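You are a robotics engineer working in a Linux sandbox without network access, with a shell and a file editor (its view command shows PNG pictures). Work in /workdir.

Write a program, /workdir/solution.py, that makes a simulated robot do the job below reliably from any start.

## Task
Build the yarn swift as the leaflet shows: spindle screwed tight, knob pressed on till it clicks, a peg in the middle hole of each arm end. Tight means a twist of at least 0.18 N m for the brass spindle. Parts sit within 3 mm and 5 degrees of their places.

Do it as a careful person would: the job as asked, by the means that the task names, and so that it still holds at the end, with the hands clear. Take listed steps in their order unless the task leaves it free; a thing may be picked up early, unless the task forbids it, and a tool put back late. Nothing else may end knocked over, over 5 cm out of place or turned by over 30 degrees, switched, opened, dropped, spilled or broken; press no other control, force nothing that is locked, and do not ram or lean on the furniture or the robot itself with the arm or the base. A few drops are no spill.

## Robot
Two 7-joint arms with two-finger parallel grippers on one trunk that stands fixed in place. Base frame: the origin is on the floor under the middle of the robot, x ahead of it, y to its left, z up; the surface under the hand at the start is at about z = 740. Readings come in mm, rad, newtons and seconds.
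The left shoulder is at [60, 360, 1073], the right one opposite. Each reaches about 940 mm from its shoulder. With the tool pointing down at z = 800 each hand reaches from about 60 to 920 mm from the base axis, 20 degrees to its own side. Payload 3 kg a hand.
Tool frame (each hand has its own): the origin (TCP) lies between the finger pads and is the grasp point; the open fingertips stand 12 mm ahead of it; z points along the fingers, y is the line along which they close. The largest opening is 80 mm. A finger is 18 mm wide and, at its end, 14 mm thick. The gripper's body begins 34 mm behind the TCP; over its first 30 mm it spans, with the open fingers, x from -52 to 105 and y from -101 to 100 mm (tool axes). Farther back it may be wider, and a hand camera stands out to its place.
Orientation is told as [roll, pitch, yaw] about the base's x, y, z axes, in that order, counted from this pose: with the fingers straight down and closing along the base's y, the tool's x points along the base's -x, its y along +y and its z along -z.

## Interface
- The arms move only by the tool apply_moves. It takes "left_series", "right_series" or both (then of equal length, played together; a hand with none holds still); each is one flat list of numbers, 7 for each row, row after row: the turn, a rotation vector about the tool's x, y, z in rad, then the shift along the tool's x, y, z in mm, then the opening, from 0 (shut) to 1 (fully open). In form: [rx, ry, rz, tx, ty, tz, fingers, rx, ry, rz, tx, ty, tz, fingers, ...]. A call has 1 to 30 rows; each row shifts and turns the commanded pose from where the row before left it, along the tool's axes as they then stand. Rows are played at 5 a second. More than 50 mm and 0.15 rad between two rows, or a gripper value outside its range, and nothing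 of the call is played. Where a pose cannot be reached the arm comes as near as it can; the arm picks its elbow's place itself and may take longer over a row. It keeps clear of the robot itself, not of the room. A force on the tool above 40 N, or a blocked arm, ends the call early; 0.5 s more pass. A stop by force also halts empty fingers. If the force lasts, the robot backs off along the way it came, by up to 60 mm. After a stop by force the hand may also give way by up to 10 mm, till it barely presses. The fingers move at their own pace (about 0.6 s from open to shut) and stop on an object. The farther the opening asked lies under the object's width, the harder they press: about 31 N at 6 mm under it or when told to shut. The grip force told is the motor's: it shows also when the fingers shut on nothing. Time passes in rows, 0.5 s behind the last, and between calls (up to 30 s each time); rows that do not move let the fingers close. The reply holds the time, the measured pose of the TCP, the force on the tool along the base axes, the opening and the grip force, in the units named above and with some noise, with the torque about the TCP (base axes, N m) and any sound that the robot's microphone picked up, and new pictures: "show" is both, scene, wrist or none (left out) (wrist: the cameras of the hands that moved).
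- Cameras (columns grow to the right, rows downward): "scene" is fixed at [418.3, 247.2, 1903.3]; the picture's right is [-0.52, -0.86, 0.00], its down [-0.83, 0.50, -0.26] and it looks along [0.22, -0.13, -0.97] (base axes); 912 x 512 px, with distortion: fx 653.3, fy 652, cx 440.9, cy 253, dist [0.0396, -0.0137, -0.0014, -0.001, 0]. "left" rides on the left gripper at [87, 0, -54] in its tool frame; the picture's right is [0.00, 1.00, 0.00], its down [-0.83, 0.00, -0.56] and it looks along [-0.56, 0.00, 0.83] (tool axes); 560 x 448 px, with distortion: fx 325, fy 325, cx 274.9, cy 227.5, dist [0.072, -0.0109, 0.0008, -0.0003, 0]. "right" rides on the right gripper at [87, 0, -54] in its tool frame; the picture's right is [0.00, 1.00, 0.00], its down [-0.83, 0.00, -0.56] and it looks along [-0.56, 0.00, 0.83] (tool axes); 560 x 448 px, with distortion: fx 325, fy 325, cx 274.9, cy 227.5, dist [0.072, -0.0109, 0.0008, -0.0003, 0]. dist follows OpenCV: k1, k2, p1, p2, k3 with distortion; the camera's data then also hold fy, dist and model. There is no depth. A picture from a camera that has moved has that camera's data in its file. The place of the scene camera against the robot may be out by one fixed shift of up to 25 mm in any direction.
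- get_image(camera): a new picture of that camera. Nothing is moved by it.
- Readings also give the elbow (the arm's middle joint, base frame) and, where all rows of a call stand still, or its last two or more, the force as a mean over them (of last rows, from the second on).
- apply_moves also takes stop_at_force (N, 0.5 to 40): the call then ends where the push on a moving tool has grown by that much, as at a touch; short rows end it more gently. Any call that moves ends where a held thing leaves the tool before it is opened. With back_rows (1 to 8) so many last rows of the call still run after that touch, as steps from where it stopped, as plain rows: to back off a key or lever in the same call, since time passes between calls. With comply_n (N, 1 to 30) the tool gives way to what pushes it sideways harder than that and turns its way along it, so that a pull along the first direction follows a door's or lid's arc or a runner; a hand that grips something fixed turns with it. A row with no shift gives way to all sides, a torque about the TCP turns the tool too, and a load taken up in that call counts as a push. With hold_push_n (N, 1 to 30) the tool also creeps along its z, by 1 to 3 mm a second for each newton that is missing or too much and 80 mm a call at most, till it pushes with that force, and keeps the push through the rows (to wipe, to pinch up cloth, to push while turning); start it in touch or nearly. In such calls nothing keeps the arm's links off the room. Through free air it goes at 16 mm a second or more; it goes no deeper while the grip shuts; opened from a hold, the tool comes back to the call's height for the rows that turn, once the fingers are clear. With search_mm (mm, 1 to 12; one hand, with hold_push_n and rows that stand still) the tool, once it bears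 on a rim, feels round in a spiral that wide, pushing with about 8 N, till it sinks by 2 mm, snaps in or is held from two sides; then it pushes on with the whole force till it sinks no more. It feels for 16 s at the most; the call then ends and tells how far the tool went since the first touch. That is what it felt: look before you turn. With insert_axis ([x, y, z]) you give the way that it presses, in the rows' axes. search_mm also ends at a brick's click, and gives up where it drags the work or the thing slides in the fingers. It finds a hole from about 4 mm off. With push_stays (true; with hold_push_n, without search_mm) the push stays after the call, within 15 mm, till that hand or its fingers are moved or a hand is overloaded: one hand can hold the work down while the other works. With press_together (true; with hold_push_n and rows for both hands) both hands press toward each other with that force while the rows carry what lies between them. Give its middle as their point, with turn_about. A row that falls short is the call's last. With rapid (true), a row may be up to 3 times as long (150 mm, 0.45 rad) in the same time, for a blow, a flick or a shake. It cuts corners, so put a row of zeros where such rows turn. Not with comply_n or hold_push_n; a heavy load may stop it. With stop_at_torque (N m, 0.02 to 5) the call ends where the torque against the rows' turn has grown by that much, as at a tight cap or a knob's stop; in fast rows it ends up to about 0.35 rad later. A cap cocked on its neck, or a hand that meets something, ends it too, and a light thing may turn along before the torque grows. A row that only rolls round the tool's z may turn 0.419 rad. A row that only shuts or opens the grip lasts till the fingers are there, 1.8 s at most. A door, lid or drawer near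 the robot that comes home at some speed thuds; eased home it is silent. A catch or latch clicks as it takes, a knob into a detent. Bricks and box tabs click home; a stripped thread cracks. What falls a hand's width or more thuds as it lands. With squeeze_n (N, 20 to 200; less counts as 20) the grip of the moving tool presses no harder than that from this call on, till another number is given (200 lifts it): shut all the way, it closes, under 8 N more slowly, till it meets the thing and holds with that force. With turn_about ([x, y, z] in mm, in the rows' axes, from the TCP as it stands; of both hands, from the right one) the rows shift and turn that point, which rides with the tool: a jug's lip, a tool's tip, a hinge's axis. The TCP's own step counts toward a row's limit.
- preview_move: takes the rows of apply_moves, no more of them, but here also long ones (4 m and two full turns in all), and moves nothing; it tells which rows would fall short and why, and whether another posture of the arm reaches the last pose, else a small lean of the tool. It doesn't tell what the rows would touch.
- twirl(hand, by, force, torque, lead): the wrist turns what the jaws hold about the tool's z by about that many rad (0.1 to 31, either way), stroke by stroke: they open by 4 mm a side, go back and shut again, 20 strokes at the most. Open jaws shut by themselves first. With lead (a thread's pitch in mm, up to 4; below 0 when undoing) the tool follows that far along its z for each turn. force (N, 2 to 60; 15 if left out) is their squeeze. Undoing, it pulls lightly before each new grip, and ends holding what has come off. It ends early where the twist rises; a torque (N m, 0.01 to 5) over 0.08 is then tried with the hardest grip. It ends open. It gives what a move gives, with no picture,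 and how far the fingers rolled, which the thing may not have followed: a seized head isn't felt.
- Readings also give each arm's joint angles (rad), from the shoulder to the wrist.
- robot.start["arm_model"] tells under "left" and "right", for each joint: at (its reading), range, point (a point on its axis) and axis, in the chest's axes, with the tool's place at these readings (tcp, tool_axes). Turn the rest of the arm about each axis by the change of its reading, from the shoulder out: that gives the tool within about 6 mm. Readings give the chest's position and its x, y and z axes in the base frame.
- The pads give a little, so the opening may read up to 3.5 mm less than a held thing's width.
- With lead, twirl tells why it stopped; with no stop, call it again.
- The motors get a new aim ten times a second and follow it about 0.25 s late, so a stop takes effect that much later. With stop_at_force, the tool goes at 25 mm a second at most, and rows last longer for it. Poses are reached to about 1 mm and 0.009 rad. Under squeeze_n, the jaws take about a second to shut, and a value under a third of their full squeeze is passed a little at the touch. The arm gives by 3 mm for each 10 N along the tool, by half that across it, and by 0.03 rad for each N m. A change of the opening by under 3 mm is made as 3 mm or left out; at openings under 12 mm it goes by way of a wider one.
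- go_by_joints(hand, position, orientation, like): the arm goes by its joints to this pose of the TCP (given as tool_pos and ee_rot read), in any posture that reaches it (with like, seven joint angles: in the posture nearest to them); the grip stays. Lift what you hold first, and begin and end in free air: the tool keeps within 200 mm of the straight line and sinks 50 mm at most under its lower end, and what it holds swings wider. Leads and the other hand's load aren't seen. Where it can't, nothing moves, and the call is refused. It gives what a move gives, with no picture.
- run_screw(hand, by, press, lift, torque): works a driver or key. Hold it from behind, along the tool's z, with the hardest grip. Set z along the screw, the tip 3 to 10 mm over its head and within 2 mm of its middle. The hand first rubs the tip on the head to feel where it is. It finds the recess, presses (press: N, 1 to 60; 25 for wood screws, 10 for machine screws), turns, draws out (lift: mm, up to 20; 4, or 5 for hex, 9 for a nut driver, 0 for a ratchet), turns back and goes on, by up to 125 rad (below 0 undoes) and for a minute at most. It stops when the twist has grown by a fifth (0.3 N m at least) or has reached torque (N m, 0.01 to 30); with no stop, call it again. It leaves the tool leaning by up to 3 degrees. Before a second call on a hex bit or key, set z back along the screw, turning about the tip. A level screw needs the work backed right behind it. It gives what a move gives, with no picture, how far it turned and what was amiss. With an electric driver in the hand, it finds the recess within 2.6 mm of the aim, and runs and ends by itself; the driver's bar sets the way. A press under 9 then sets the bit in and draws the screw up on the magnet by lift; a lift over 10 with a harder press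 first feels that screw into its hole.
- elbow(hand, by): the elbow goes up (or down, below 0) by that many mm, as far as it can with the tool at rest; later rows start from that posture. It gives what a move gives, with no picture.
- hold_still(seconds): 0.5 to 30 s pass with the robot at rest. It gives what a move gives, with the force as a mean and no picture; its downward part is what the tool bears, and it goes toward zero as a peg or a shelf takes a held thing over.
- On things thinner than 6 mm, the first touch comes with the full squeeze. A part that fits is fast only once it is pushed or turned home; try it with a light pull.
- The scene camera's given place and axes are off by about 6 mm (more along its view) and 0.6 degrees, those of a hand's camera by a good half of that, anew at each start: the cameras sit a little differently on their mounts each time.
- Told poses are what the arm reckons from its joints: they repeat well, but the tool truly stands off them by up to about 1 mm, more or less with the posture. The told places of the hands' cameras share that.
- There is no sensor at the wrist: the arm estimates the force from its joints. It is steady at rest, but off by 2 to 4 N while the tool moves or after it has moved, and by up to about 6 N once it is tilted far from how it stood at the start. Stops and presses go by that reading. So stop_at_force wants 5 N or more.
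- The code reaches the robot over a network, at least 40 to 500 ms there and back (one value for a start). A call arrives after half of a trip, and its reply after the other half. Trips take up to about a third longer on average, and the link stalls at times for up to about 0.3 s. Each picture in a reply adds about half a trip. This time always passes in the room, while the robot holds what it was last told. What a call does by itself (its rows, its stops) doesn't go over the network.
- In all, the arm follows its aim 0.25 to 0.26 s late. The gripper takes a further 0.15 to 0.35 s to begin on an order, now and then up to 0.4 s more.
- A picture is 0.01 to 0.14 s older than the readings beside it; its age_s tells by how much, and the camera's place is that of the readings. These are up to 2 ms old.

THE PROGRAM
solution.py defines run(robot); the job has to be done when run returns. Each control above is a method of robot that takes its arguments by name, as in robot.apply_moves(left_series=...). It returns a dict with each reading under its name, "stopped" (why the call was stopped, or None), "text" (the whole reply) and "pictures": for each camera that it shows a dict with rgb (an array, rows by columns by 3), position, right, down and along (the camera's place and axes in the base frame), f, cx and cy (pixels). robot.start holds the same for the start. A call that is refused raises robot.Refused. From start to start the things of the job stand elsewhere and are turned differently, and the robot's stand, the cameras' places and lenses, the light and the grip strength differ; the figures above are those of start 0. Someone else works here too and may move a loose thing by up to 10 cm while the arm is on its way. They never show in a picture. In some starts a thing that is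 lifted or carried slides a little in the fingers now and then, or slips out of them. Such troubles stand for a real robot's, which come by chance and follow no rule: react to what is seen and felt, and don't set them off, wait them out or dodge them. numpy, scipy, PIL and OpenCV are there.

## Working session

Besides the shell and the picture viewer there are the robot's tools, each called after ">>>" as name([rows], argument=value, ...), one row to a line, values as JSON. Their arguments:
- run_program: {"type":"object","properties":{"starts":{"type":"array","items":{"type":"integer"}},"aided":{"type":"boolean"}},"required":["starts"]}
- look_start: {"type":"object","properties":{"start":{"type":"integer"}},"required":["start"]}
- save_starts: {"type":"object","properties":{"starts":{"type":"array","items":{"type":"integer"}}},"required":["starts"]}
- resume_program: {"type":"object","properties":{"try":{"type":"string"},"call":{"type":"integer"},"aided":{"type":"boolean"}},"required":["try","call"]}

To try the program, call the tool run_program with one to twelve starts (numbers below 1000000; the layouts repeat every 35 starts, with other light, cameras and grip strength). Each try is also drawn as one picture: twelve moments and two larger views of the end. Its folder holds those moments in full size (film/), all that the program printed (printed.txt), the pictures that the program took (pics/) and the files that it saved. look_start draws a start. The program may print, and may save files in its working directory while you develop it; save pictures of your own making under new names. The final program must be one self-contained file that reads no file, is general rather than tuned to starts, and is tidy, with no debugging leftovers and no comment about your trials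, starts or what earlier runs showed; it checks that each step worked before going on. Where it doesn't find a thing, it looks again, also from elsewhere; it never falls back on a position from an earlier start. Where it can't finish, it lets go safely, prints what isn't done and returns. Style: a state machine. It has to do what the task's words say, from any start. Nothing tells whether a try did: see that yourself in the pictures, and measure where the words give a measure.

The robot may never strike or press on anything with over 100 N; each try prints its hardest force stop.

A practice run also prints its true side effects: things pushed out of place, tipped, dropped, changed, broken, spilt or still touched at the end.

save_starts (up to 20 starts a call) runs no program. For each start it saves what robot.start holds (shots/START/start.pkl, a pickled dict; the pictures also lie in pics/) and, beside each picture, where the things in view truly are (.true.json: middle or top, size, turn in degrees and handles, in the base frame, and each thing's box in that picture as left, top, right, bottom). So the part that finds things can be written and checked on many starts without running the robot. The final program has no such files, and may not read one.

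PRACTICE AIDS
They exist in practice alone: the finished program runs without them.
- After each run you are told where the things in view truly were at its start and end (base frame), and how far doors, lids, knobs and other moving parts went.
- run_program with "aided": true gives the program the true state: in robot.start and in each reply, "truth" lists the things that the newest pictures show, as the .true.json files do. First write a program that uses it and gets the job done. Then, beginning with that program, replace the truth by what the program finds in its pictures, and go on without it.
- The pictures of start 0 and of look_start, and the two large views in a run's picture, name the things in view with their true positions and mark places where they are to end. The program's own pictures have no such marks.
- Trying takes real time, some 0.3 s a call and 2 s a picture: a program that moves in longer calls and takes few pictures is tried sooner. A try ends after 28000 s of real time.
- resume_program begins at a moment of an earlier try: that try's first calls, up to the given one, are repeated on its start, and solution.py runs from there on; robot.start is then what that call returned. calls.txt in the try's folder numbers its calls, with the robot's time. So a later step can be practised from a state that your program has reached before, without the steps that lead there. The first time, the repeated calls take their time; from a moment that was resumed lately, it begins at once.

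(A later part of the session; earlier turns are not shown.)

```bash
cd /workdir && cat src/20_vision.py src/25_finding.py
```

```text
# ---------------------------------------------------------------- pictures

class Thing:
    """A shape at a pose, which is None while it is not found; on is the thing that it sits in."""

    def __init__(self, name, shape, at=None):
        self.name, self.shape, self.at, self.on = name, shape, at, None
        self.last_seen, self.held = np.array([700.0, 0.0, 740.0]), False

    def lose(self):
        self.last_seen, self.at, self.on, self.held = self.at[:3, 3], None, None, False


def finger(side):
    shank = ((8, -7), (16, -7), (27, -26), (10, -26), (10, -36), (27, -36))
    return Shape(PLASTIC, [box((-9.5, 9.5), (0, side * 9), (-7, 12), RUBBER),
                           box((-9.5, 9.5), (side * 9, side * 14.5), (-7, 12), PLASTIC),
                           Solid([(x, side * y, z) for x in (-11, 11) for y, z in shank], PLASTIC)])


FINGERS = {side: finger(side) for side in (1, -1)}


def fingers_at(tool, width):
    return [Thing("finger", shape, tool @ shift(y=side * width / 2)) for side, shape in FINGERS.items()]


class Camera:
    """What is learnt about a hand camera: how it sits on its mount, and the table's tint."""

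    def __init__(self):
        self.mount = np.eye(4)
        self.table_tint = np.zeros(3, np.float32)

    def learn_tint(self, views):
        """The table is the coolest of the colours that fill much of the pictures."""
        tints = np.vstack([view.raw_tint()[:view.height * 2 // 3:3, ::3].reshape(-1, 3) for view in views if view.camera is self])
        warmth = tints[:, 0] + tints[:, 1]
        self.table_tint = np.median(tints[warmth < np.percentile(warmth, 20) + 0.1], axis=0)


class View:
    """One picture, with the place of its camera; hand lists the fingers and what they held."""

    def __init__(self, picture, camera, hand):
        self.camera, self.hand = camera, hand
        self.rgb = picture["rgb"].astype(np.float32)
        self.height, self.width = self.rgb.shape[:2]
        self.focal = np.array([picture["f"], picture.get("fy", picture["f"])])
        self.centre = np.array([picture["cx"], picture["cy"]])
        self.lens = np.array(picture.get("dist", np.zeros(5)), float)
        axes = np.array([picture["right"], picture["down"], picture["along"]]).T
        self.told = pose(picture["position"], Rotation.from_matrix(axes).as_rotvec())
        self.jitter = np.eye(4)

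    def raw_tint(self):
        logs = np.log(cv2.GaussianBlur(self.rgb, (0, 0), 0.7) + 8)
        return np.dstack([logs[..., 0] - logs[..., 1], logs[..., 1] - logs[..., 2], logs.mean(2)])

    @cached_property
    def tint(self):
        """Each pixel's tint against that of the bare table."""
        tint = self.raw_tint() - self.camera.table_tint
        bare = abs(tint[..., :2]).max(2) < 0.06
        if bare.mean() > 0.05:
            tint[..., 2] -= np.median(tint[..., 2][bare])
        return tint

    @property
    def at(self):
        return self.told @ self.camera.mount @ self.jitter

    def imagined(self, told, hand):
        """The same camera at another place, to work out what it would show."""
        other = copy.copy(self)
        other.told, other.hand, other.jitter = told, hand, np.eye(4)
        return other

    def pixels(self, points):
        """Pixels of base-frame points; those out of the lens's range land far outside."""
        seen = carry(inverse(self.at), points)
        x, y = seen[..., 0] / np.maximum(seen[..., 2], 1), seen[..., 1] / np.maximum(seen[..., 2], 1)
        k1, k2, p1, p2, k3 = self.lens
        r2 = np.minimum(x * x + y * y, 1.6)
        gain = 1 + r2 * (k1 + r2 * (k2 + r2 * k3))
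        bent = np.stack([x * gain + 2 * p1 * x * y + p2 * (r2 + 2 * x * x),
                         y * gain + 2 * p2 * x * y + p1 * (r2 + 2 * y * y)], -1)
        return np.where(seen[..., 2:] > 1, np.clip(bent, -9, 9), 9) * self.focal + self.centre

    def rays(self, pixels):
        matrix = np.array([[self.focal[0], 0, self.centre[0]], [0, self.focal[1], self.centre[1]], [0, 0, 1]])
        plain = cv2.undistortPoints(np.array(pixels, float).reshape(-1, 1, 2), matrix, self.lens)[:, 0]
        return unit(np.c_[plain, np.ones(len(plain))] @ self.at[:3, :3].T)

    def on_level(self, pixels, z):
        rays, eye = self.rays(pixels), self.at[:3, 3]
        return eye + rays * ((z - eye[2]) / np.minimum(rays[:, 2], -1e-3))[:, None]

    def shows(self, pixels, margin=0):
        return ((pixels > margin) & (pixels < np.array([self.width, self.height]) - 1 - margin)).all(-1)

    def first_met(self, rays, things):
        """Depth and stuff of the nearest thing along each ray."""
        depth, stuff = np.full(len(rays), np.inf), np.full(len(rays), TABLE)
        for thing in (*things, *self.hand):
            back = inverse(thing.at)
            own_depth, own_stuff = thing.shape.depth_along(carry(back, self.at[:3, 3]), rays @ back[:3, :3].T)
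            nearer = own_depth < depth
            depth[nearer], stuff[nearer] = own_depth[nearer], own_stuff[nearer]
        return depth, stuff

    def sees(self, points, things):
        lines = points - self.at[:3, 3]
        return self.shows(self.pixels(points), 10) & (self.first_met(unit(lines), things)[0] > np.linalg.norm(lines, axis=1))

    def cover(self, things):
        """A mask of the pixels that the things and the fingers hide, with a small rim."""
        pixels = np.stack(np.meshgrid(np.arange(1.5, self.width, 4), np.arange(1.5, self.height, 4)), -1)
        hidden = np.isfinite(self.first_met(self.rays(pixels), things)[0]).reshape(pixels.shape[:2])
        hidden = cv2.resize(hidden.astype(np.uint8), (self.width, self.height), interpolation=cv2.INTER_NEAREST)
        return cv2.dilate(hidden, np.ones((7, 7), np.uint8)) > 0

    def likeness(self, stuff):
        """From -1 to 1, how much each pixel looks like the stuff."""
        red, yellow, shade = np.moveaxis(self.tint, 2, 0)
        warmth, redness = red + yellow, red - 0.75 * yellow
        if stuff == TABLE:
            return np.clip((0.15 - abs(warmth)) / 0.05, -1, 1)
        if stuff == YARN:
            return np.clip((-0.25 - red) / 0.1, -1, 1)
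        if stuff == PAPER:
            return np.clip((warmth - 0.11) / 0.05, -1, 1)
        own = {BEECH: (shade + 0.5) / 0.2, WALNUT: (-0.2 - shade) / 0.2,
               RED: (redness - 0.05) / 0.1, BRASS: (-0.05 - redness) / 0.1}[stuff]
        if stuff == BRASS:  # bridges the highlight
            own = cv2.morphologyEx(np.where(warmth > 0.22, own, -1), cv2.MORPH_CLOSE, np.ones((15, 15), np.uint8))
        return np.minimum(np.clip((warmth - 0.22) / 0.1, -1, 1), np.clip(own, -0.4, 1))


def sample(image, pixels):
    pixels = np.asarray(pixels, np.float32)
    return cv2.remap(image, pixels[..., 0], pixels[..., 1], cv2.INTER_LINEAR, borderMode=cv2.BORDER_REPLICATE)


class Edges:
    """The edge points of one thing that one view should show, and where within reach it has them."""

    def __init__(self, view, thing, scene, reach=0):
        self.view, self.thing = view, thing
        rows = thing.shape.outline(carry(inverse(thing.at), view.at[:3, 3]))
        places = carry(thing.at, rows[:, :3])
        pixels = view.pixels(places)
        keep = view.shows(pixels, reach + 4)
        rows, places, pixels = rows[keep], places[keep], pixels[keep]
        along = unit(view.pixels(carry(thing.at, rows[:, :3] + 0.1 * rows[:, 3:6])) - pixels)
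        outward = np.where(rows[:, 13:] >= 0, rows[:, 9:12], rows[:, 6:9] + rows[:, 9:12])
        outward = view.pixels(carry(thing.at, rows[:, :3] + 0.1 * outward)) - pixels
        across = along[:, ::-1] * (1, -1)
        across *= np.where((across * outward).sum(1, keepdims=True) < 0, -1, 1)
        inside, outside = rows[:, 12].astype(int), rows[:, 13].astype(int)
        keep = np.zeros(len(rows), bool)
        if len(rows):
            probes = pixels + across * np.array([0, -2.5, 1.5, 4])[:, None, None]
            depth, stuff = view.first_met(view.rays(probes), scene)
            depth, stuff = depth.reshape(4, -1), stuff.reshape(4, -1)
            distance = np.linalg.norm(places - view.at[:3, 3], axis=1)
            bounding = (stuff[1] == inside) & (stuff[2] == stuff[3]) & (stuff[2] != inside) & (depth[2] > distance - 8)
            keep = (depth[0] > distance - 2) & np.where(outside >= 0, abs(depth - distance).max(0) < 10, bounding)
            outside = np.where(outside >= 0, outside, stuff[2])
        self.shaded = (thing.at[2, :3] @ rows[keep, 6:9].T < -0.9) | (thing.at[2, :3] @ rows[keep, 9:12].T < -0.9)
        self.local, self.across = rows[keep, :3], across[keep]
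        self.pixels, self.found = pixels[keep], np.zeros(keep.sum(), bool)
        if keep.any() and reach:
            self.search(along[keep], inside[keep], outside[keep], reach)

    def search(self, along, inside, outside, reach):
        """Takes the step of the expected tint across each edge point, then centres on it."""
        offsets = np.arange(-reach - 1.5, reach + 1.51, 0.5)
        tints = self.across_edge(self.view.tint, self.pixels, offsets, along) * (1, 1, 0.3)
        steps = tints[:, 6:] - tints[:, :-6]
        expected = (TINTS[outside] - TINTS[inside]) * (1, 1, 0.3)
        size = np.linalg.norm(expected, axis=1)
        strength = (steps * unit(expected)[:, None]).sum(2)
        shiny = (np.isin(inside, METALS) | np.isin(outside, METALS)) & (size < 0.7)
        strength[shiny] = np.maximum(strength[shiny], 0.8 * np.linalg.norm(steps[shiny], axis=2))
        offsets = offsets[3:-3]
        best = (strength * np.exp(-0.4 * (offsets / reach) ** 2)).argmax(1)
        self.found = strength[np.arange(len(best)), best] > np.where(inside == BORE, 0.04, np.maximum(0.13 * size, 0.05))
        self.found &= (best > 0) & (best < len(offsets) - 1)
        self.pixels = self.pixels + self.across * offsets[best, None]
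        offsets = np.arange(-2, 2.01, 0.5)
        for _ in range(2):
            colours = self.across_edge(self.view.rgb, self.pixels, offsets, along)
            change, beyond = colours[:, -1:] - colours[:, :1], unit(colours[:, -1:])
            change -= (self.shaded & (inside != WALNUT))[:, None, None] * beyond * (change * beyond).sum(2, keepdims=True)
            slopes = (np.diff(colours, axis=1) * unit(change)).sum(2)
            weights = np.maximum(slopes, 0) ** 2 + 1e-9
            self.pixels = self.pixels + self.across * (weights @ (offsets[1:] - 0.25) / weights.sum(1))[:, None]

    def across_edge(self, image, pixels, offsets, along):
        line = pixels[:, None] + self.across[:, None] * offsets[:, None]
        return sum(sample(image, line + side * along[:, None]) for side in (-0.8, 0, 0.8)) / 3

    def misses(self):
        return ((self.pixels - self.view.pixels(carry(self.thing.at, self.local))) * self.across).sum(1)

    def agreeing(self):
        distances = np.linalg.norm(carry(self.thing.at, self.local) - self.view.at[:3, 3], axis=1)
        tolerance = np.clip(0.6 * self.view.focal[0] / distances, 1, 2)
        return self.found & (abs(self.misses()) < tolerance + self.shaded)

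    def slopes(self, frame):
        """How each point moves across its edge when it is shifted and turned in frame's axes."""
        camera = self.view.at
        places = carry(self.thing.at, self.local)
        seen = carry(inverse(camera), places)
        pull = self.across * self.view.focal / seen[:, 2:]
        pull = np.c_[pull, -(pull * seen[:, :2]).sum(1) / seen[:, 2]] @ camera[:3, :3].T @ frame[:3, :3]
        return np.c_[pull, np.cross(carry(inverse(frame), places), pull)]


class Freedom:
    """Lets a fit shift and turn things together in the axes of a frame, each way by its spread."""

    def __init__(self, things, spread, frame):
        self.things, self.spread, self.frame = things, np.array(spread, float), frame
        self.moved = np.zeros(6)

    def slopes(self, edges):
        return edges.slopes(self.frame) if edges.thing in self.things else None

    def move(self, step):
        motion = self.frame @ pose(step[:3], step[3:]) @ inverse(self.frame)
        for thing in self.things:
            thing.at = motion @ thing.at
        self.frame = shift(*self.frame[:3, :3] @ step[:3]) @ self.frame


class MountFreedom(Freedom):
    """Lets a fit change how a camera sits on its hand."""

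    def __init__(self, camera):
        super().__init__((), (3, 3, 3, 0.01, 0.01, 0.01), None)
        self.camera = camera
        self.moved = np.r_[camera.mount[:3, 3], turn_of(camera.mount)]

    def slopes(self, edges):
        return -edges.slopes(edges.view.at) if edges.view.camera is self.camera else None

    def move(self, step):
        self.camera.mount = self.camera.mount @ pose(step[:3], step[3:])


class JitterFreedom(Freedom):
    """Lets a fit allow for the arm's own error at one picture."""

    def __init__(self, view):
        super().__init__((), (0.3, 0.3, 0.3, 0.0007, 0.0007, 0.0007), None)
        self.view = view
        self.moved = np.r_[view.jitter[:3, 3], turn_of(view.jitter)]

    def slopes(self, edges):
        return -edges.slopes(self.view.at) if edges.view is self.view else None

    def move(self, step):
        self.view.jitter = self.view.jitter @ pose(step[:3], step[3:])


def sliding(*things):
    """The freedom of things that stand or lie on the table."""
    return Freedom(things, (30, 30, 0, 0, 0, 0.3), shift(*things[0].at[:3, 3]))


def fit(views, things, freedoms, scene, reaches=(8, 4, 2.5, 2)):
    """Moves what is free until the things' edges match the views; returns the last edges."""
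    spread = np.concatenate([freedom.spread for freedom in freedoms])
    for reach in reaches:
        all_edges = [Edges(view, thing, scene, reach) for view in views for thing in things]
        all_edges = [edges for edges in all_edges if len(edges.found)]
        for tolerance in np.geomspace(reach, reach / 4, 4):
            normal = np.eye(len(spread))
            pull = -np.concatenate([freedom.moved for freedom in freedoms]) / np.maximum(spread, 1e-9) * (spread > 0)
            for edges in all_edges:
                blocks = [(i, freedom.slopes(edges)) for i, freedom in enumerate(freedoms)]
                blocks = [(i, slopes) for i, slopes in blocks if slopes is not None]
                if blocks:
                    columns = np.concatenate([np.arange(6) + 6 * i for i, _ in blocks])
                    slopes = np.hstack([slopes for _, slopes in blocks]) * spread[columns]
                    misses = edges.misses()
                    weights = edges.found * np.where(edges.shaded, 0.2, 1) / (1 + (misses / tolerance) ** 2) ** 1.5
                    normal[np.ix_(columns, columns)] += slopes.T @ (slopes * weights[:, None])
                    pull[columns] += slopes.T @ (misses * weights)
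            steps = (np.linalg.solve(normal, pull) * spread).reshape(-1, 6)
            for freedom, step in zip(freedoms, steps):
                freedom.move(step)
                freedom.moved = freedom.moved + step
    return all_edges


def agreement(all_edges, *things, within=np.inf):
    """The share of the things' expected edge points that the views bear out, and their number."""
    flags = [edges.agreeing()[abs(edges.local[:, 0]) < within] for edges in all_edges if edges.thing in things]
    count = sum(map(len, flags))
    return sum(flag.sum() for flag in flags) / (count + 5), count


def support(all_edges, frame=np.eye(4)):
    """The share of the edge points that bear a pose out, the way in frame's x and y where it is least."""
    expected, agreeing = 2 * np.eye(2), np.zeros((2, 2))
    for edges in all_edges:
        ways = unit(edges.slopes(frame)[:, :2])
        expected += ways.T @ ways
        agreeing += ways.T @ (ways * edges.agreeing()[:, None])
    return np.linalg.eigvals(np.linalg.solve(expected, agreeing)).real.min()


def vagueness(all_edges, point):
    """How far off, per pixel of error, the edge points could leave a point that moves with them."""
    slopes = np.vstack([edges.slopes(shift(*point))[~edges.shaded][:, (0, 1, 5)] for edges in all_edges])
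    return math.sqrt(np.linalg.eigvalsh(np.linalg.inv(slopes.T @ slopes + np.diag([0.01, 0.01, 100]))[:2, :2]).max())

# ---------------------------------------------------------------- finding things on the table

CELL = 3.0
PLAN = np.stack(np.meshgrid(np.arange(300, 1200, CELL), np.arange(-900, 900, CELL), [0.0], indexing="ij"), -1)[:, :, 0]


def plan_view(views, covers, stuff, level):
    """From -1 to 1, how much each cell of a level plane looks like the stuff; 0 where unseen."""
    total, count = np.zeros(PLAN.shape[:2], np.float32), np.zeros(PLAN.shape[:2], np.float32)
    for view, cover in zip(views, covers):
        pixels = cv2.resize(view.pixels(PLAN[2::5, 2::5] + level * UP), PLAN.shape[1::-1])
        seen = view.shows(pixels) & (sample(cover.astype(np.float32), pixels) < 0.5)
        total += seen * sample(view.likeness(stuff), pixels)
        count += seen
    return total / (count + 0.3)


def peaks(evidence, length, width, count):
    """The best places (x, y, yaw) for a rectangle that is filled, and bare around."""
    reach = int((math.hypot(length, width) / 2 + 14) / CELL)
    x, y = np.mgrid[-reach:reach + 1, -reach:reach + 1] * CELL
    best, best_yaw = np.full(evidence.shape, -np.inf, np.float32), np.zeros(evidence.shape, np.float32)
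    for yaw in np.linspace(0, PI, int(length / 7) if length > 1.3 * width else 1, endpoint=False):
        beyond = np.maximum(abs(x * math.cos(yaw) + y * math.sin(yaw)) - length / 2,
                            abs(y * math.cos(yaw) - x * math.sin(yaw)) - width / 2)
        inside, rim = beyond < 0, (beyond > 4) & (beyond < 14)
        filled, ringed = (cv2.filter2D(evidence, -1, mask / mask.sum(), borderType=cv2.BORDER_CONSTANT)
                          for mask in (inside, rim))
        score = np.minimum(filled - 0.6 * ringed, 4 * filled)
        best_yaw[score > best] = yaw
        best = np.maximum(best, score)
    found = []
    while len(found) < count and best.max() > 0.3:
        cell = np.unravel_index(best.argmax(), best.shape)
        found.append((*PLAN[cell][:2], best_yaw[cell]))
        near = abs(carry(inverse(flat(*PLAN[cell], best_yaw[cell])), PLAN))
        best[(near[..., 0] < 0.7 * length) & (near[..., 1] < 0.7 * width)] = -1
    return found


class Table:
    """The table top: its height, and how far each cell lies inside its edge."""

    def __init__(self, z):
        self.z = z
        self.inset = np.zeros(PLAN.shape[:2], np.float32)
        self.left, self.right = 900.0, -900.0

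    def trace(self, views):
        bare = plan_view(views, [view.cover(()) for view in views], TABLE, self.z) > 0.2
        bare = cv2.morphologyEx(bare.astype(np.uint8), cv2.MORPH_OPEN, np.ones((9, 9), np.uint8))
        outline = max(cv2.findContours(bare, cv2.RETR_EXTERNAL, cv2.CHAIN_APPROX_SIMPLE)[0], key=cv2.contourArea)
        top = cv2.fillConvexPoly(np.zeros_like(bare), cv2.convexHull(outline), 1)
        self.inset = cv2.distanceTransform(np.pad(top, 1), cv2.DIST_L2, 3)[1:-1, 1:-1] * CELL
        self.right, self.left = np.percentile(PLAN[top > 0][:, 1], (0.5, 99.5))

    def parking(self, side):
        """Where the hand of the left (1) or right (-1) side waits, with its upper arm upright."""
        return tool_at((450, np.clip(432 * side, self.right + 115, self.left - 115), self.z + 215))

    def spots(self):
        """Points spread over the top."""
        spots = PLAN[60::70, 30::75].reshape(-1, 3) + self.z * UP
        return list(spots[self.inset_at(spots) > 0])

    def inset_at(self, points):
        cells = np.round((np.asarray(points)[..., :2] - PLAN[0, 0, :2]) / CELL).astype(int)
        cells = np.clip(cells, 0, np.array(self.inset.shape) - 1)
        return self.inset[cells[..., 0], cells[..., 1]]


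def best_views(views, thing, scene, count):
    """The views that show the most of a thing's edges at the largest size."""
    sizes = [len(Edges(view, thing, [*scene, thing]).found) / np.linalg.norm(view.at[:3, 3] - thing.at[:3, 3])
             for view in views]
    return [views[i] for i in np.argsort(sizes)[::-1][:count] if sizes[i] > 0]


def filling(views, thing, scene):
    """From -1 to 1, how much the pixels inside a thing's outline look like its stuff."""
    values = [np.zeros(3)]
    for view in views:
        pixels = view.pixels(carry(thing.at, thing.shape.core))
        pixels = pixels[view.shows(pixels, 2)]
        if len(pixels):
            rays = view.rays(pixels)
            depth, stuff = view.first_met(rays, [thing])
            pixels = pixels[(stuff == thing.shape.stuff) & (depth < view.first_met(rays, scene)[0])]
        if len(pixels):
            values.append(sample(view.likeness(thing.shape.stuff), pixels[None])[0])
    return np.concatenate(values).mean()


def try_pose(views, shape, at, scene, reaches=(8, 4, 2), leaning=False):
    """Fits a shape from a guessed pose; returns how well it matches, and the fitted pose."""
    trial = Thing("trial", shape, at)
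    freedom = Freedom([trial], (30, 30, 5, 0.1, 0.1, 0.3), shift(*at[:3, 3])) if leaning else sliding(trial)
    all_edges = fit(views, [trial], [freedom], [*scene, trial], reaches)
    share = agreement(all_edges, trial)[0]
    if isinstance(shape, Bar):
        share *= 0.4 + 0.6 * agreement(all_edges, trial, within=22)[0]
    return share * np.clip(0.5 + filling(views, trial, scene), 0, 1), trial.at


def propped(shape, at, scene, table):
    """The pose in which a shape comes to rest on the things in its way; None where there are none."""
    points = np.vstack([carry(thing.at, thing.shape.skin) for thing in scene])
    if shape.gap_to(carry(inverse(at), points), 1).min() > -1.5:
        return None
    for _ in range(3):
        middle, corners = carry(at, shape.core.mean(0)), carry(at, shape.corners)
        far_below = middle - 1e4 * UP
        underside = shape.depth_along(carry(inverse(at), far_below), unit(points - far_below) @ at[:3, :3])[0]
        lacking = np.linalg.norm(points - far_below, axis=1) - underside
        places = np.r_[points[lacking > -50], corners] - middle
        lacking = np.r_[lacking[lacking > -50], table.z - corners[:, 2]]
        lift, along_x, along_y = linprog((1, 0, 0), -np.c_[np.ones(len(places)), places[:, :2]], -lacking,
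                                         bounds=((None, None), (-0.2, 0.2), (-0.2, 0.2))).x
        at = pose(middle + lift * UP, (along_y, -along_x, 0)) @ shift(*-middle) @ at
    return at


def search(views, shape, scene, table, rests, may_lean=False):
    """Looks for a shape anywhere on the table; returns matches as (score, pose), best first."""
    covers = [view.cover(scene) for view in views]
    reaches = (16, 8, 4, 2) if isinstance(shape, Turned) else (8, 4, 2)
    matches = []
    for rest in rests:
        trust = 1.0 if rest is rests[0] else 0.85
        evidence = plan_view(views, covers, shape.stuff, table.z + rest.height / 2)
        for x, y, yaw in peaks(np.where(table.inset > 0, evidence, -0.5), rest.length, rest.width, 3):
            guesses = [flat(x, y, table.z, yaw + 2 * PI * i / rest.yaws) @ rest.at for i in range(rest.yaws)]
            chosen = best_views(views, Thing("trial", shape, guesses[0]), scene, 4)
            for guess in guesses if chosen else ():
                score, at = try_pose(chosen, shape, guess, scene, reaches)
                matches.append((trust * score, at))
                at = propped(shape, at, scene, table) if may_lean else None
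                if at is not None:
                    score, at = try_pose(chosen, shape, at, scene, (16, 8, 4, 2), True)
                    matches.append((0.9 * trust * score, at))
    return sorted(matches, key=lambda match: -match[0])


def pin_contrast(views, at, scene):
    """How clearly a rod shows where the outer half of the spindle's long pin would be."""
    contrasts, body = [], Thing("body", Shape(BRASS, [solid for solid in SPINDLE.solids if solid.stuff == BRASS]), at)
    for view in views:
        line = carry(at, np.outer(np.arange(50, 61, 1.0), UP))
        across = unit(np.cross(at[:3, 2], line[0] - view.at[:3, 3]))
        offsets = np.arange(-7, 7.1, 0.5)
        points = line[:, None] + offsets[:, None] * across
        pixels = view.pixels(points)
        distance = np.linalg.norm(line[0] - view.at[:3, 3])
        if not view.shows(pixels, 2).all():
            continue
        rays = view.rays(pixels[::5, ::4])
        if (view.first_met(rays, scene)[0] > distance).all() and (view.first_met(rays, [body])[0] > 1e4).all():
            profile = np.median(sample(view.tint, pixels), axis=0)
            ends = profile[:4].mean(0), profile[-4:].mean(0)
            beyond = np.maximum(profile - np.maximum(*ends), np.minimum(*ends) - profile).clip(0)
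            contrasts.append(np.linalg.norm(beyond[abs(offsets) < 3.5] * (3, 3, 1), axis=1).mean())
    return np.median(contrasts) if contrasts else None
```

```bash
cd /workdir && cat src/30_reach.py src/35_plan.py src/40_arm.py
```

```text
# ---------------------------------------------------------------- reach and clearance

UPPER_ARM_LENGTH, FOREARM_LENGTH, FOREARM_KINK = 326.6, 392.8, 0.212
WRIST_BEHIND, WRIST_ASIDE = 207.0, 88.0
# Balls that enclose the wrist, with a margin: offsets along the forearm and along the hinge, and radius.
WRIST_BALLS = np.array([(0, 0, 66), (0, 70, 66), (-90, 85, 50), (-150, 10, 66)])


class Posture:
    """How an arm with its elbow up stands for each of a stack of tool poses."""

    def __init__(self, arm, tools):
        tools = np.asarray(tools).reshape(-1, 4, 4)
        fingers = tools[:, :3, 2]
        flange = tools[:, :3, 3] - WRIST_BEHIND * fingers
        self.wrist = flange
        for _ in range(3):
            line = self.wrist - arm.shoulder
            self.stretch = np.linalg.norm(line, axis=1)
            opposite = (FOREARM_LENGTH ** 2 + self.stretch ** 2 - UPPER_ARM_LENGTH ** 2) / (2 * FOREARM_LENGTH * self.stretch)
            dip = (np.arccos(np.clip(opposite, -1, 1)) + FOREARM_KINK - np.arcsin(line[:, 2] / self.stretch))[:, None]
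            outward = unit(line * (1, 1, 0))
            self.forearm = np.cos(dip) * outward - np.sin(dip) * UP
            aside = unit((self.forearm * fingers).sum(1, keepdims=True) * fingers - self.forearm)
            self.wrist = flange + WRIST_ASIDE * aside
        self.hinge = np.cross(fingers, aside)
        self.bend = (fingers * (-np.sin(dip) * outward - np.cos(dip) * UP)).sum(1)
        roll = -np.arctan2((aside * tools[:, :3, 1]).sum(1), (aside * tools[:, :3, 0]).sum(1))
        middle = arm.roll_range.mean()
        self.roll = middle + wrap(roll - middle)
        self.roll_left = np.ptp(arm.roll_range) / 2 - abs(self.roll - middle)

    def possible(self):
        """Whether work can be done there, with some reach to spare for corrections."""
        return (self.stretch < 717.5) & (self.stretch > 250) & (self.bend > 0.08) & (self.roll_left > 0.2)

    def passable(self):
        return (self.stretch < 721) & (self.stretch > 240) & (self.bend > 0.01) & (self.roll_left > 0.06)

    def strain(self):
        return (np.interp(self.stretch, (685, 705, 717), (0, 1, 5)) + np.clip(0.7 - self.roll_left, 0, None) * 3
                + np.clip(0.35 - self.bend, 0, None) * 5)


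GRIPPER = Shape(PLASTIC, [box((-25, 25), (-104, 104), (-140, -31), PLASTIC),
                          box((-55, -20), (-19, 19), (-79, -41), PLASTIC),
                          box((20, 116), (-19, 19), (-84, -44), PLASTIC),
                          Solid(np.r_[52 * circle(12) - 100 * UP, 52 * circle(12) - 295 * UP], PLASTIC)])


class Obstacles:
    """Points on everything that a hand, and what it holds, has to keep clear of."""

    def __init__(self, things, table):
        self.points = np.vstack([carry(thing.at, thing.shape.skin) for thing in things])
        self.table = table

    def clearance(self, things, within=12.0, floating=()):
        """The least gap from the things to the obstacles, the walls and the table."""
        least = within
        for thing in things:
            corners = carry(thing.at, thing.shape.corners)
            low, high = corners.min(0), corners.max(0)
            least = min(least, low[1] - self.table.right + 5, self.table.left - high[1] + 5)
            if thing not in floating:
                least = min(least, low[2] - self.table.z)
            near = self.points[((self.points > low - within) & (self.points < high + within)).all(1)]
            if len(near) and least > -2:
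                least = min(least, thing.shape.gap_to(carry(inverse(thing.at), near), within).min())
        return least

    def clear_of_arm(self, arm, tool):
        """Whether the wrist keeps well away from all this, and from where the other hand waits."""
        posture, radii = Posture(arm, tool), WRIST_BALLS[:, 2]
        middles = posture.wrist + WRIST_BALLS[:, :2] @ np.r_[posture.forearm, posture.hinge]
        tall = self.points[self.points[:, 2] > (middles[:, 2] - radii).min()]
        other = self.table.parking(-arm.side)[:2, 3]
        gaps = (middles[:, 2] - self.table.z, middles[:, 1] - self.table.right + 15, self.table.left + 15 - middles[:, 1],
                np.linalg.norm(middles[:, :2] - other, axis=1) - 150, *np.linalg.norm(tall[:, None] - middles, axis=2))
        return -arm.side * tool[1, 3] < 220 and (gaps > radii).all()

    def room(self, arm, tool, width):
        """The widest gap beside each pad that a hand has at a grasp (0: none), and a cost of crowding."""
        body = self.clearance([Thing("gripper", GRIPPER, tool)])
        if body > 1 and self.clear_of_arm(arm, tool):
            for gap, margin, cost in ((10, 5, 0), (6, 3, 0.7), (3.5, 1.5, 2.5), (2, 0.7, 6)):
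                fingers = fingers_at(tool, width + 2 * gap)
                if lowest(fingers) < self.table.z + 1.5:
                    break
                if self.clearance(fingers, margin + 1, fingers) > margin:
                    return gap, cost + (12 - body) / 3
        return 0, np.inf


def gripper_at(tool, opening):
    return [Thing("gripper", GRIPPER, tool), *fingers_at(tool, opening)]


def lowest(things):
    return min(carry(thing.at, thing.shape.corners)[:, 2].min() for thing in things)

# ---------------------------------------------------------------- planning grasps

# One way for an arm to have a part in its fingers: the poses of tool and part, and the room beside each pad.
Hold = namedtuple("Hold", "cost arm grasp tool at gap")
STAGING_COST = 7.0


def holds(keys, shape, at, obstacles, askew=(0.0,)):
    """The best hold on a shape at a pose for each pair of arm and grasp that has one.

    Fingers that come askew by an angle turn the part into line as they shut.
    """
    found = {}
    skews = np.array([about("z", angle) for angle in askew])
    skew = np.repeat(np.abs(askew), len(shape.spins))
    for arm in dict.fromkeys(arm for arm, _ in keys):
        grasps = [grasp for owner, grasp in keys if owner is arm]
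        square = at @ shape.spins @ np.array([grasp.tool for grasp in grasps])[:, None]
        tools = np.tile(square, (1, len(askew), 1, 1))
        tools[..., :3, :3] = np.repeat(skews, len(shape.spins), 0)[:, :3, :3] @ tools[..., :3, :3]
        posture, cant = Posture(arm, tools), abs(tools[..., 2, 1])
        usable = (posture.possible() & Posture(arm, raised(tools)).possible()).reshape(cant.shape)
        usable &= (tools[..., 2, 2] < 0.05) & (cant < (0.75 if isinstance(shape, Bar) else 0.3))
        strain = (posture.strain() + 0.25 * abs(posture.roll)).reshape(cant.shape) + 1 + tools[..., 2, 2] + 10 * (cant + skew)
        for g, grasp in enumerate(grasps):
            best = None
            for i in sorted(np.flatnonzero(usable[g]), key=strain[g].__getitem__):
                cost = grasp.cost + strain[g, i]
                if best and best.cost <= cost:
                    break
                gap, crowding = obstacles.room(arm, tools[g, i], grasp.width + 35 * skew[i])
                if gap and (not best or cost + crowding < best.cost):
                    spun = at @ shape.spins[i % len(shape.spins)]
                    best = Hold(cost + crowding, arm, grasp, tools[g, i], spun, gap + 17.5 * skew[i])
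            if best:
                found[arm, grasp] = best
    return found


def best_pair(first, second):
    """The cheapest two holds, one from each place, with the same arm and grasp."""
    pairs = [(hold.cost + second[key].cost - hold.grasp.cost, hold, second[key])
             for key, hold in first.items() if key in second]
    return min(pairs, key=lambda pair: pair[0], default=(np.inf, None, None))


def open_spots(arms, obstacles, reach, count):
    """Bare spots on the table that the arms reach easily, the roomiest first and well spread."""
    spots = PLAN[::8, ::8].reshape(-1, 3) + obstacles.table.z * UP
    distances = np.array([np.linalg.norm((spots - arm.shoulder)[:, :2], axis=1) for arm in arms])
    keep = (distances.min(0) < 720) & (obstacles.table.inset_at(spots) > 60)
    spots, distances = spots[keep], distances[:, keep]
    room = np.minimum(cKDTree(obstacles.points[:, :2]).query(spots[:, :2])[0], obstacles.table.inset_at(spots))
    merit = np.minimum(room, reach + 60) - 0.15 * np.clip(distances - 680, 0, 200).sum(0)
    chosen = []
    for spot in spots[np.argsort(-merit)]:
        if len(chosen) < count and all(np.linalg.norm(spot - other) > 60 for other in chosen):
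            chosen.append(spot)
    return chosen


def stages(arms, shape, obstacles):
    """Poses on the table at which a part may be put down to be gripped anew."""
    for spot in open_spots(arms, obstacles, np.linalg.norm(shape.corners, axis=1).max(), 14):
        for rest in shape.rests[:1 if isinstance(shape, Bar) else 2]:
            turns = 1 if isinstance(shape, Turned) and tilt_of(rest.at) < 0.1 else 8
            for yaw in np.arange(turns) * (PI if isinstance(shape, Bar) else 2 * PI) / turns:
                part = Thing("staged", shape, flat(*spot, yaw) @ rest.at)
                on_table = obstacles.table.inset_at(carry(part.at, shape.corners)).min() > 20
                if on_table and obstacles.clearance([part], floating=[part]) > 10:
                    yield part.at


def plan_carry(arms, thing, goal, obstacles, reserved, held=None):
    """The first carry on a part's way to its goal: hold at the start, hold at the end, end pose.

    Where no grasp serves at both places, the part goes by way of one or two stages on the table,
    which keep clear of what is reserved as well.  A part in a hand starts from that hold.
    The carry of an overturned bar has no end, for the bar has to change hands first.
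    """
    shape = thing.shape
    keys = list(itertools.product(arms, shape.grasps))
    at_start = {(held.arm, held.grasp): held} if held else holds(keys, shape, thing.at, obstacles)
    if not at_start:
        at_start = holds(list(itertools.product(arms, shape.far_grasps)), shape, thing.at, obstacles, np.arange(-4, 5) / 10)
    at_goal = holds([key for key in keys if key[1].firm], shape, goal, obstacles)
    if not at_start or not at_goal:
        return None
    if all(grasp.quarters for _, grasp in at_start):
        return min(at_start.values(), key=lambda hold: hold.cost), None, None
    cost, pick, place = best_pair(at_start, at_goal)
    best = cost, pick, place, goal
    floor = min(hold.cost for hold in at_start.values()) + min(hold.cost for hold in at_goal.values()) + STAGING_COST
    halfway = []
    for stage in stages(arms, shape, reserved):
        if best[0] < floor + 2 + len(halfway) / 15:
            break
        at_stage = holds([*at_start | at_goal], shape, stage, obstacles)
        cost, pick, place = best_pair(at_start, at_stage)
        halfway.append((cost, pick, place, stage))
        cost += best_pair(at_stage, at_goal)[0] + STAGING_COST
        if cost < best[0]:
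            best = cost, pick, place, stage
    if not np.isfinite(best[0]):
        changed = [way for way in halfway if abs(way[3][2, 2] - thing.at[2, 2]) > 0.5 and way[1]]
        best = min(changed or halfway, key=lambda way: way[0], default=best)
    return best[1:] if np.isfinite(best[0]) else None


def plan_meeting(giver, taker, others, table):
    """Where one hand can pass an overturned bar on by a face nearer its top: its pose, the other's hold."""
    shape, quarters = giver.load.shape, giver.hold.grasp.quarters
    keys = [(taker, grasp) for grasp in shape.grasps if abs(grasp.quarters) < abs(quarters)]
    obstacles, ways = Obstacles(others, table), []
    for x, height, yaw in itertools.product((540, 620, 700), (110, 160, 210), (0, PI)):
        at = shift(x, 0, table.z + height) @ about("x", -giver.side * PI / 4) @ about("z", yaw) @ shape.rests[quarters].at
        tool = at @ inverse(giver.in_hand)
        posture, hand = Posture(giver, tool), giver.hand_at(tool)
        if posture.possible()[0] and obstacles.clearance(hand, 26) > 25 and obstacles.clear_of_arm(giver, tool):
            for hold in holds(keys, shape, at, Obstacles(others + hand[:3], table)).values():
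                ways.append((hold.cost + posture.strain()[0] + height / 50, tool, hold))
    if not ways:
        raise Trouble(f"the hands cannot meet to turn the {giver.load.name} over")
    return min(ways, key=lambda way: way[0])[1:]


def choose_site(arms, foot, others, table, former):
    """The pose of the lower foot at which the swift has the most room and both arms reach it."""
    points = np.vstack([carry(thing.at, thing.shape.skin) for thing in others])
    low = cKDTree(points[:, :2])
    tall = cKDTree(points[points[:, 2] > table.z + 45][:, :2])
    here = [(*foot.at[:2, 3], yaw_of(foot.at))]
    sites = np.array(here + list(itertools.product(range(440, 760, 15), range(-300, 300, 15), np.arange(12) * PI / 12)))
    middles = sites[:, :2]
    spokes = sites[:, 2, None] + np.arange(4) * PI / 2
    spokes = np.stack([np.cos(spokes), np.sin(spokes)], -1)
    feet = middles[:, None, None] + spokes[:, :, None] * np.array([0, 30, 60, 85, 100])[:, None]
    holes = middles[:, None] + 110 * spokes
    room = low.query(feet, distance_upper_bound=120)[0].min((1, 2)) - 23
    reach = [np.linalg.norm(middles - arm.shoulder[:2], axis=1) for arm in arms]
    peg_reach = np.linalg.norm(holes - arms[-1].shoulder[:2], axis=2).max(1)
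    cost = (np.clip(50 - room, 0, None) / 10 + (room < 8) * 100
            + np.clip(290 - tall.query(middles)[0], 0, None) / 15
            + np.clip(80 - table.inset_at(holes).min(1), 0, None) / 10 + (table.inset_at(holes).min(1) < 12) * 100
            + sum(np.clip(distance - 710, 0, None) for distance in reach) / 15
            + np.clip(peg_reach - 750, 0, None) / 10)
    cost[0] -= 2 if former is None else 6
    x, y, yaw = sites[cost.argmin()]
    return flat(x, y, table.z, yaw)


# ---------------------------------------------------------------- one arm

FULL_OPENING = 80.0
GIVE = 0.35  # mm that the arm yields for each newton


class Arm:
    """One arm: its latest readings, its camera, the part that it holds, and its plain moves."""

    def __init__(self, robot, name):
        self.robot, self.name, self.camera = robot, name, Camera()
        model = robot.start["arm_model"][name]
        self.shoulder = np.add(model["point"][0], robot.start["chest position"])
        self.side = np.sign(self.shoulder[1])
        self.roll_range = np.sort(np.sign(np.dot(model["axis"][6], model["tool_axes"][2])) * np.array(model["range"][6]))
        self.load = self.in_hand = self.hold = None
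        self.opening, self.clicks = FULL_OPENING, 0
        self.read(robot.start)
        self.first_view = self.view_in(robot.start)
        self.eye = inverse(self.tool) @ self.first_view.told

    def read(self, reply):
        turn = Rotation.from_euler("xyz", reply[self.name + "_ee_rot"]).as_rotvec()
        self.tool = pose(reply[self.name + "_tool_pos"], turn) @ DOWN
        self.width = reply[self.name + "_gripper_width"]
        self.force = np.array(reply[self.name + "_contact_force"])
        self.moment = np.array(reply[self.name + "_moment"])
        self.joints = np.array(reply[self.name + "_joint angles"])
        self.clicks += bool(re.search("heard:.*(snap|click)", reply["text"]))
        if self.load:
            self.load.at = self.tool @ self.in_hand
        return reply["stopped"]

    def view_in(self, reply):
        return View(reply["pictures"][self.name], self.camera, fingers_at(self.tool, self.width))

    def picture(self):
        return self.view_in(self.robot.get_image(camera=self.name))

    def view_from(self, tool):
        return self.first_view.imagined(tool @ self.eye, self.hand_at(tool)[1:])

    def hand_at(self, tool):
        """The hand and its load, with the tool at a pose."""
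        hand = gripper_at(tool, max(self.width, self.opening))
        return hand + [Thing("load", self.load.shape, tool @ self.in_hand)] if self.load else hand

    def sweep(self, start, end, stride=40.0):
        """Poses from start to end; the roll goes the way round that the last joint allows."""
        rolls = Posture(self, [start, end]).roll
        swing = unit(np.cross(start[:3, 2], end[:3, 2])) * math.acos(np.clip(start[:3, 2] @ end[:3, 2], -1, 1))
        line = end[:3, 3] - start[:3, 3]
        for count in itertools.count(int(np.linalg.norm(line) / stride) + 1):
            shares = np.arange(1, count + 1) / count
            tools = np.array([shift(*start[:3, 3] + share * line) @ pose(turn=share * swing) @ shift(*-start[:3, 3]) @ start
                              for share in shares])
            lacking = np.interp(shares, (0, 1), rolls) - Posture(self, tools).roll
            tools = [tool @ about("z", angle) for tool, angle in zip(tools, lacking)]
            if count > 90 or max(apart(a, b)[1] for a, b in zip([start, *tools], tools)) < 0.13:
                return tools

    def play(self, tools, **options):
        """Takes the tool through the poses; returns why it was stopped, if it was."""
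        steps = [inverse(a) @ b for a, b in zip([self.tool, *tools], tools)]
        rows = [[*turn_of(step), *step[:3, 3], self.opening / FULL_OPENING] for step in steps]
        for first in range(0, len(rows), 30):
            options[self.name + "_series"] = np.ravel(rows[first:first + 30]).tolist()
            stopped = self.read(self.robot.apply_moves(**options))
            if self.load and self.width < self.hold.grasp.width - 6:
                part, self.load = self.load, None
                part.lose()
                raise Trouble(f"the {part.name} slipped out of the fingers")
            if stopped:
                return stopped
        return None

    def follow(self, tools):
        """A move through free air that has to arrive."""
        stopped = self.play([*tools, tools[-1]])
        if stopped or apart(self.tool, tools[-1])[0] > 6:
            raise Trouble(f"the {self.name} hand did not get through: {stopped or 'out of reach'}")

    def move(self, goal):
        self.follow(self.sweep(self.tool, goal))

    def untwist(self):
        """Trades the upper arm's twist for a turn of the shoulder; the tool stays where it is."""
        self.read(self.robot.elbow(hand=self.name, by=200))
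        like = self.joints * (1, 0, 0, 1, 1, 1, 1) + np.eye(7)[0] * self.joints[2]
        angles = Rotation.from_matrix((self.tool @ inverse(DOWN))[:3, :3]).as_euler("xyz")
        self.read(self.robot.go_by_joints(hand=self.name, position=self.tool[:3, 3].tolist(),
                                          orientation=angles.tolist(), like=like.tolist()))

    def settle(self, goal, tip):
        """Small moves until the point of the tool that belongs at tip is there."""
        point = carry(inverse(goal), tip)
        for _ in range(3):
            miss, askew = tip - carry(self.tool, point), apart(self.tool, goal)[1] > 0.01
            if np.linalg.norm(miss[:2]) < 0.3 and not askew:
                break
            self.move(goal if askew else shift(*miss) @ self.tool)

    def feel(self, goal, force, stride=5.0):
        """A slow move that ends at a touch; returns whether it did."""
        return bool(self.play(self.sweep(self.tool, goal, stride), stop_at_force=force))

    def press(self, force, rows, **options):
        """Presses straight down, however the tool leans."""
        self.play([self.tool] * rows, hold_push_n=force, insert_axis=(-self.tool[2, :3]).tolist(), **options)

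    def ease_off(self):
        """Takes back what the arm has given under its push."""
        if self.force[2] > 6:
            self.play([shift(z=GIVE * self.force[2]) @ self.tool])

    def roll(self, angle, stride, lead=0.0, **options):
        """Turns about the tool's z and advances by lead for each rad."""
        angles = np.linspace(0, angle, math.ceil(abs(angle) / stride - 1e-6) + 1)[1:]
        if self.play([self.tool @ pose((0, 0, lead * a), (0, 0, a)) for a in angles], **options):
            raise Trouble(f"the {self.name} hand was stopped in its turn")

    def reach_for(self, part, tool, opening):
        """Brings the fingers from hovering down around a part."""
        self.opening = min(opening, FULL_OPENING)
        self.follow([raised(tool)] * 3)
        if self.feel(tool, 10):
            raise Trouble(f"the fingers met something on their way to the {part.name}")

    def grip(self, part, width):
        self.set_opening(0)
        if not width - 5 < self.width < width + 3.5:
            raise Trouble(f"the fingers missed the {part.name}")

    def set_opening(self, opening, **options):
        self.opening = min(opening, FULL_OPENING)
        self.play([self.tool], **options)

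    def take(self, part, hold):
        self.load, self.in_hand, self.hold = part, inverse(self.tool) @ part.at, hold
        part.on, part.held = None, True

    def withdraw(self, gap):
        """Lets go and takes the hand up."""
        start = self.tool
        if self.load:
            self.load.held, self.load = False, None
        self.set_opening(self.width + 2 * gap)
        self.feel(raised(start, 30), 15)
        self.opening = FULL_OPENING
        self.play([*self.sweep(self.tool, raised(start)), raised(start)])
```

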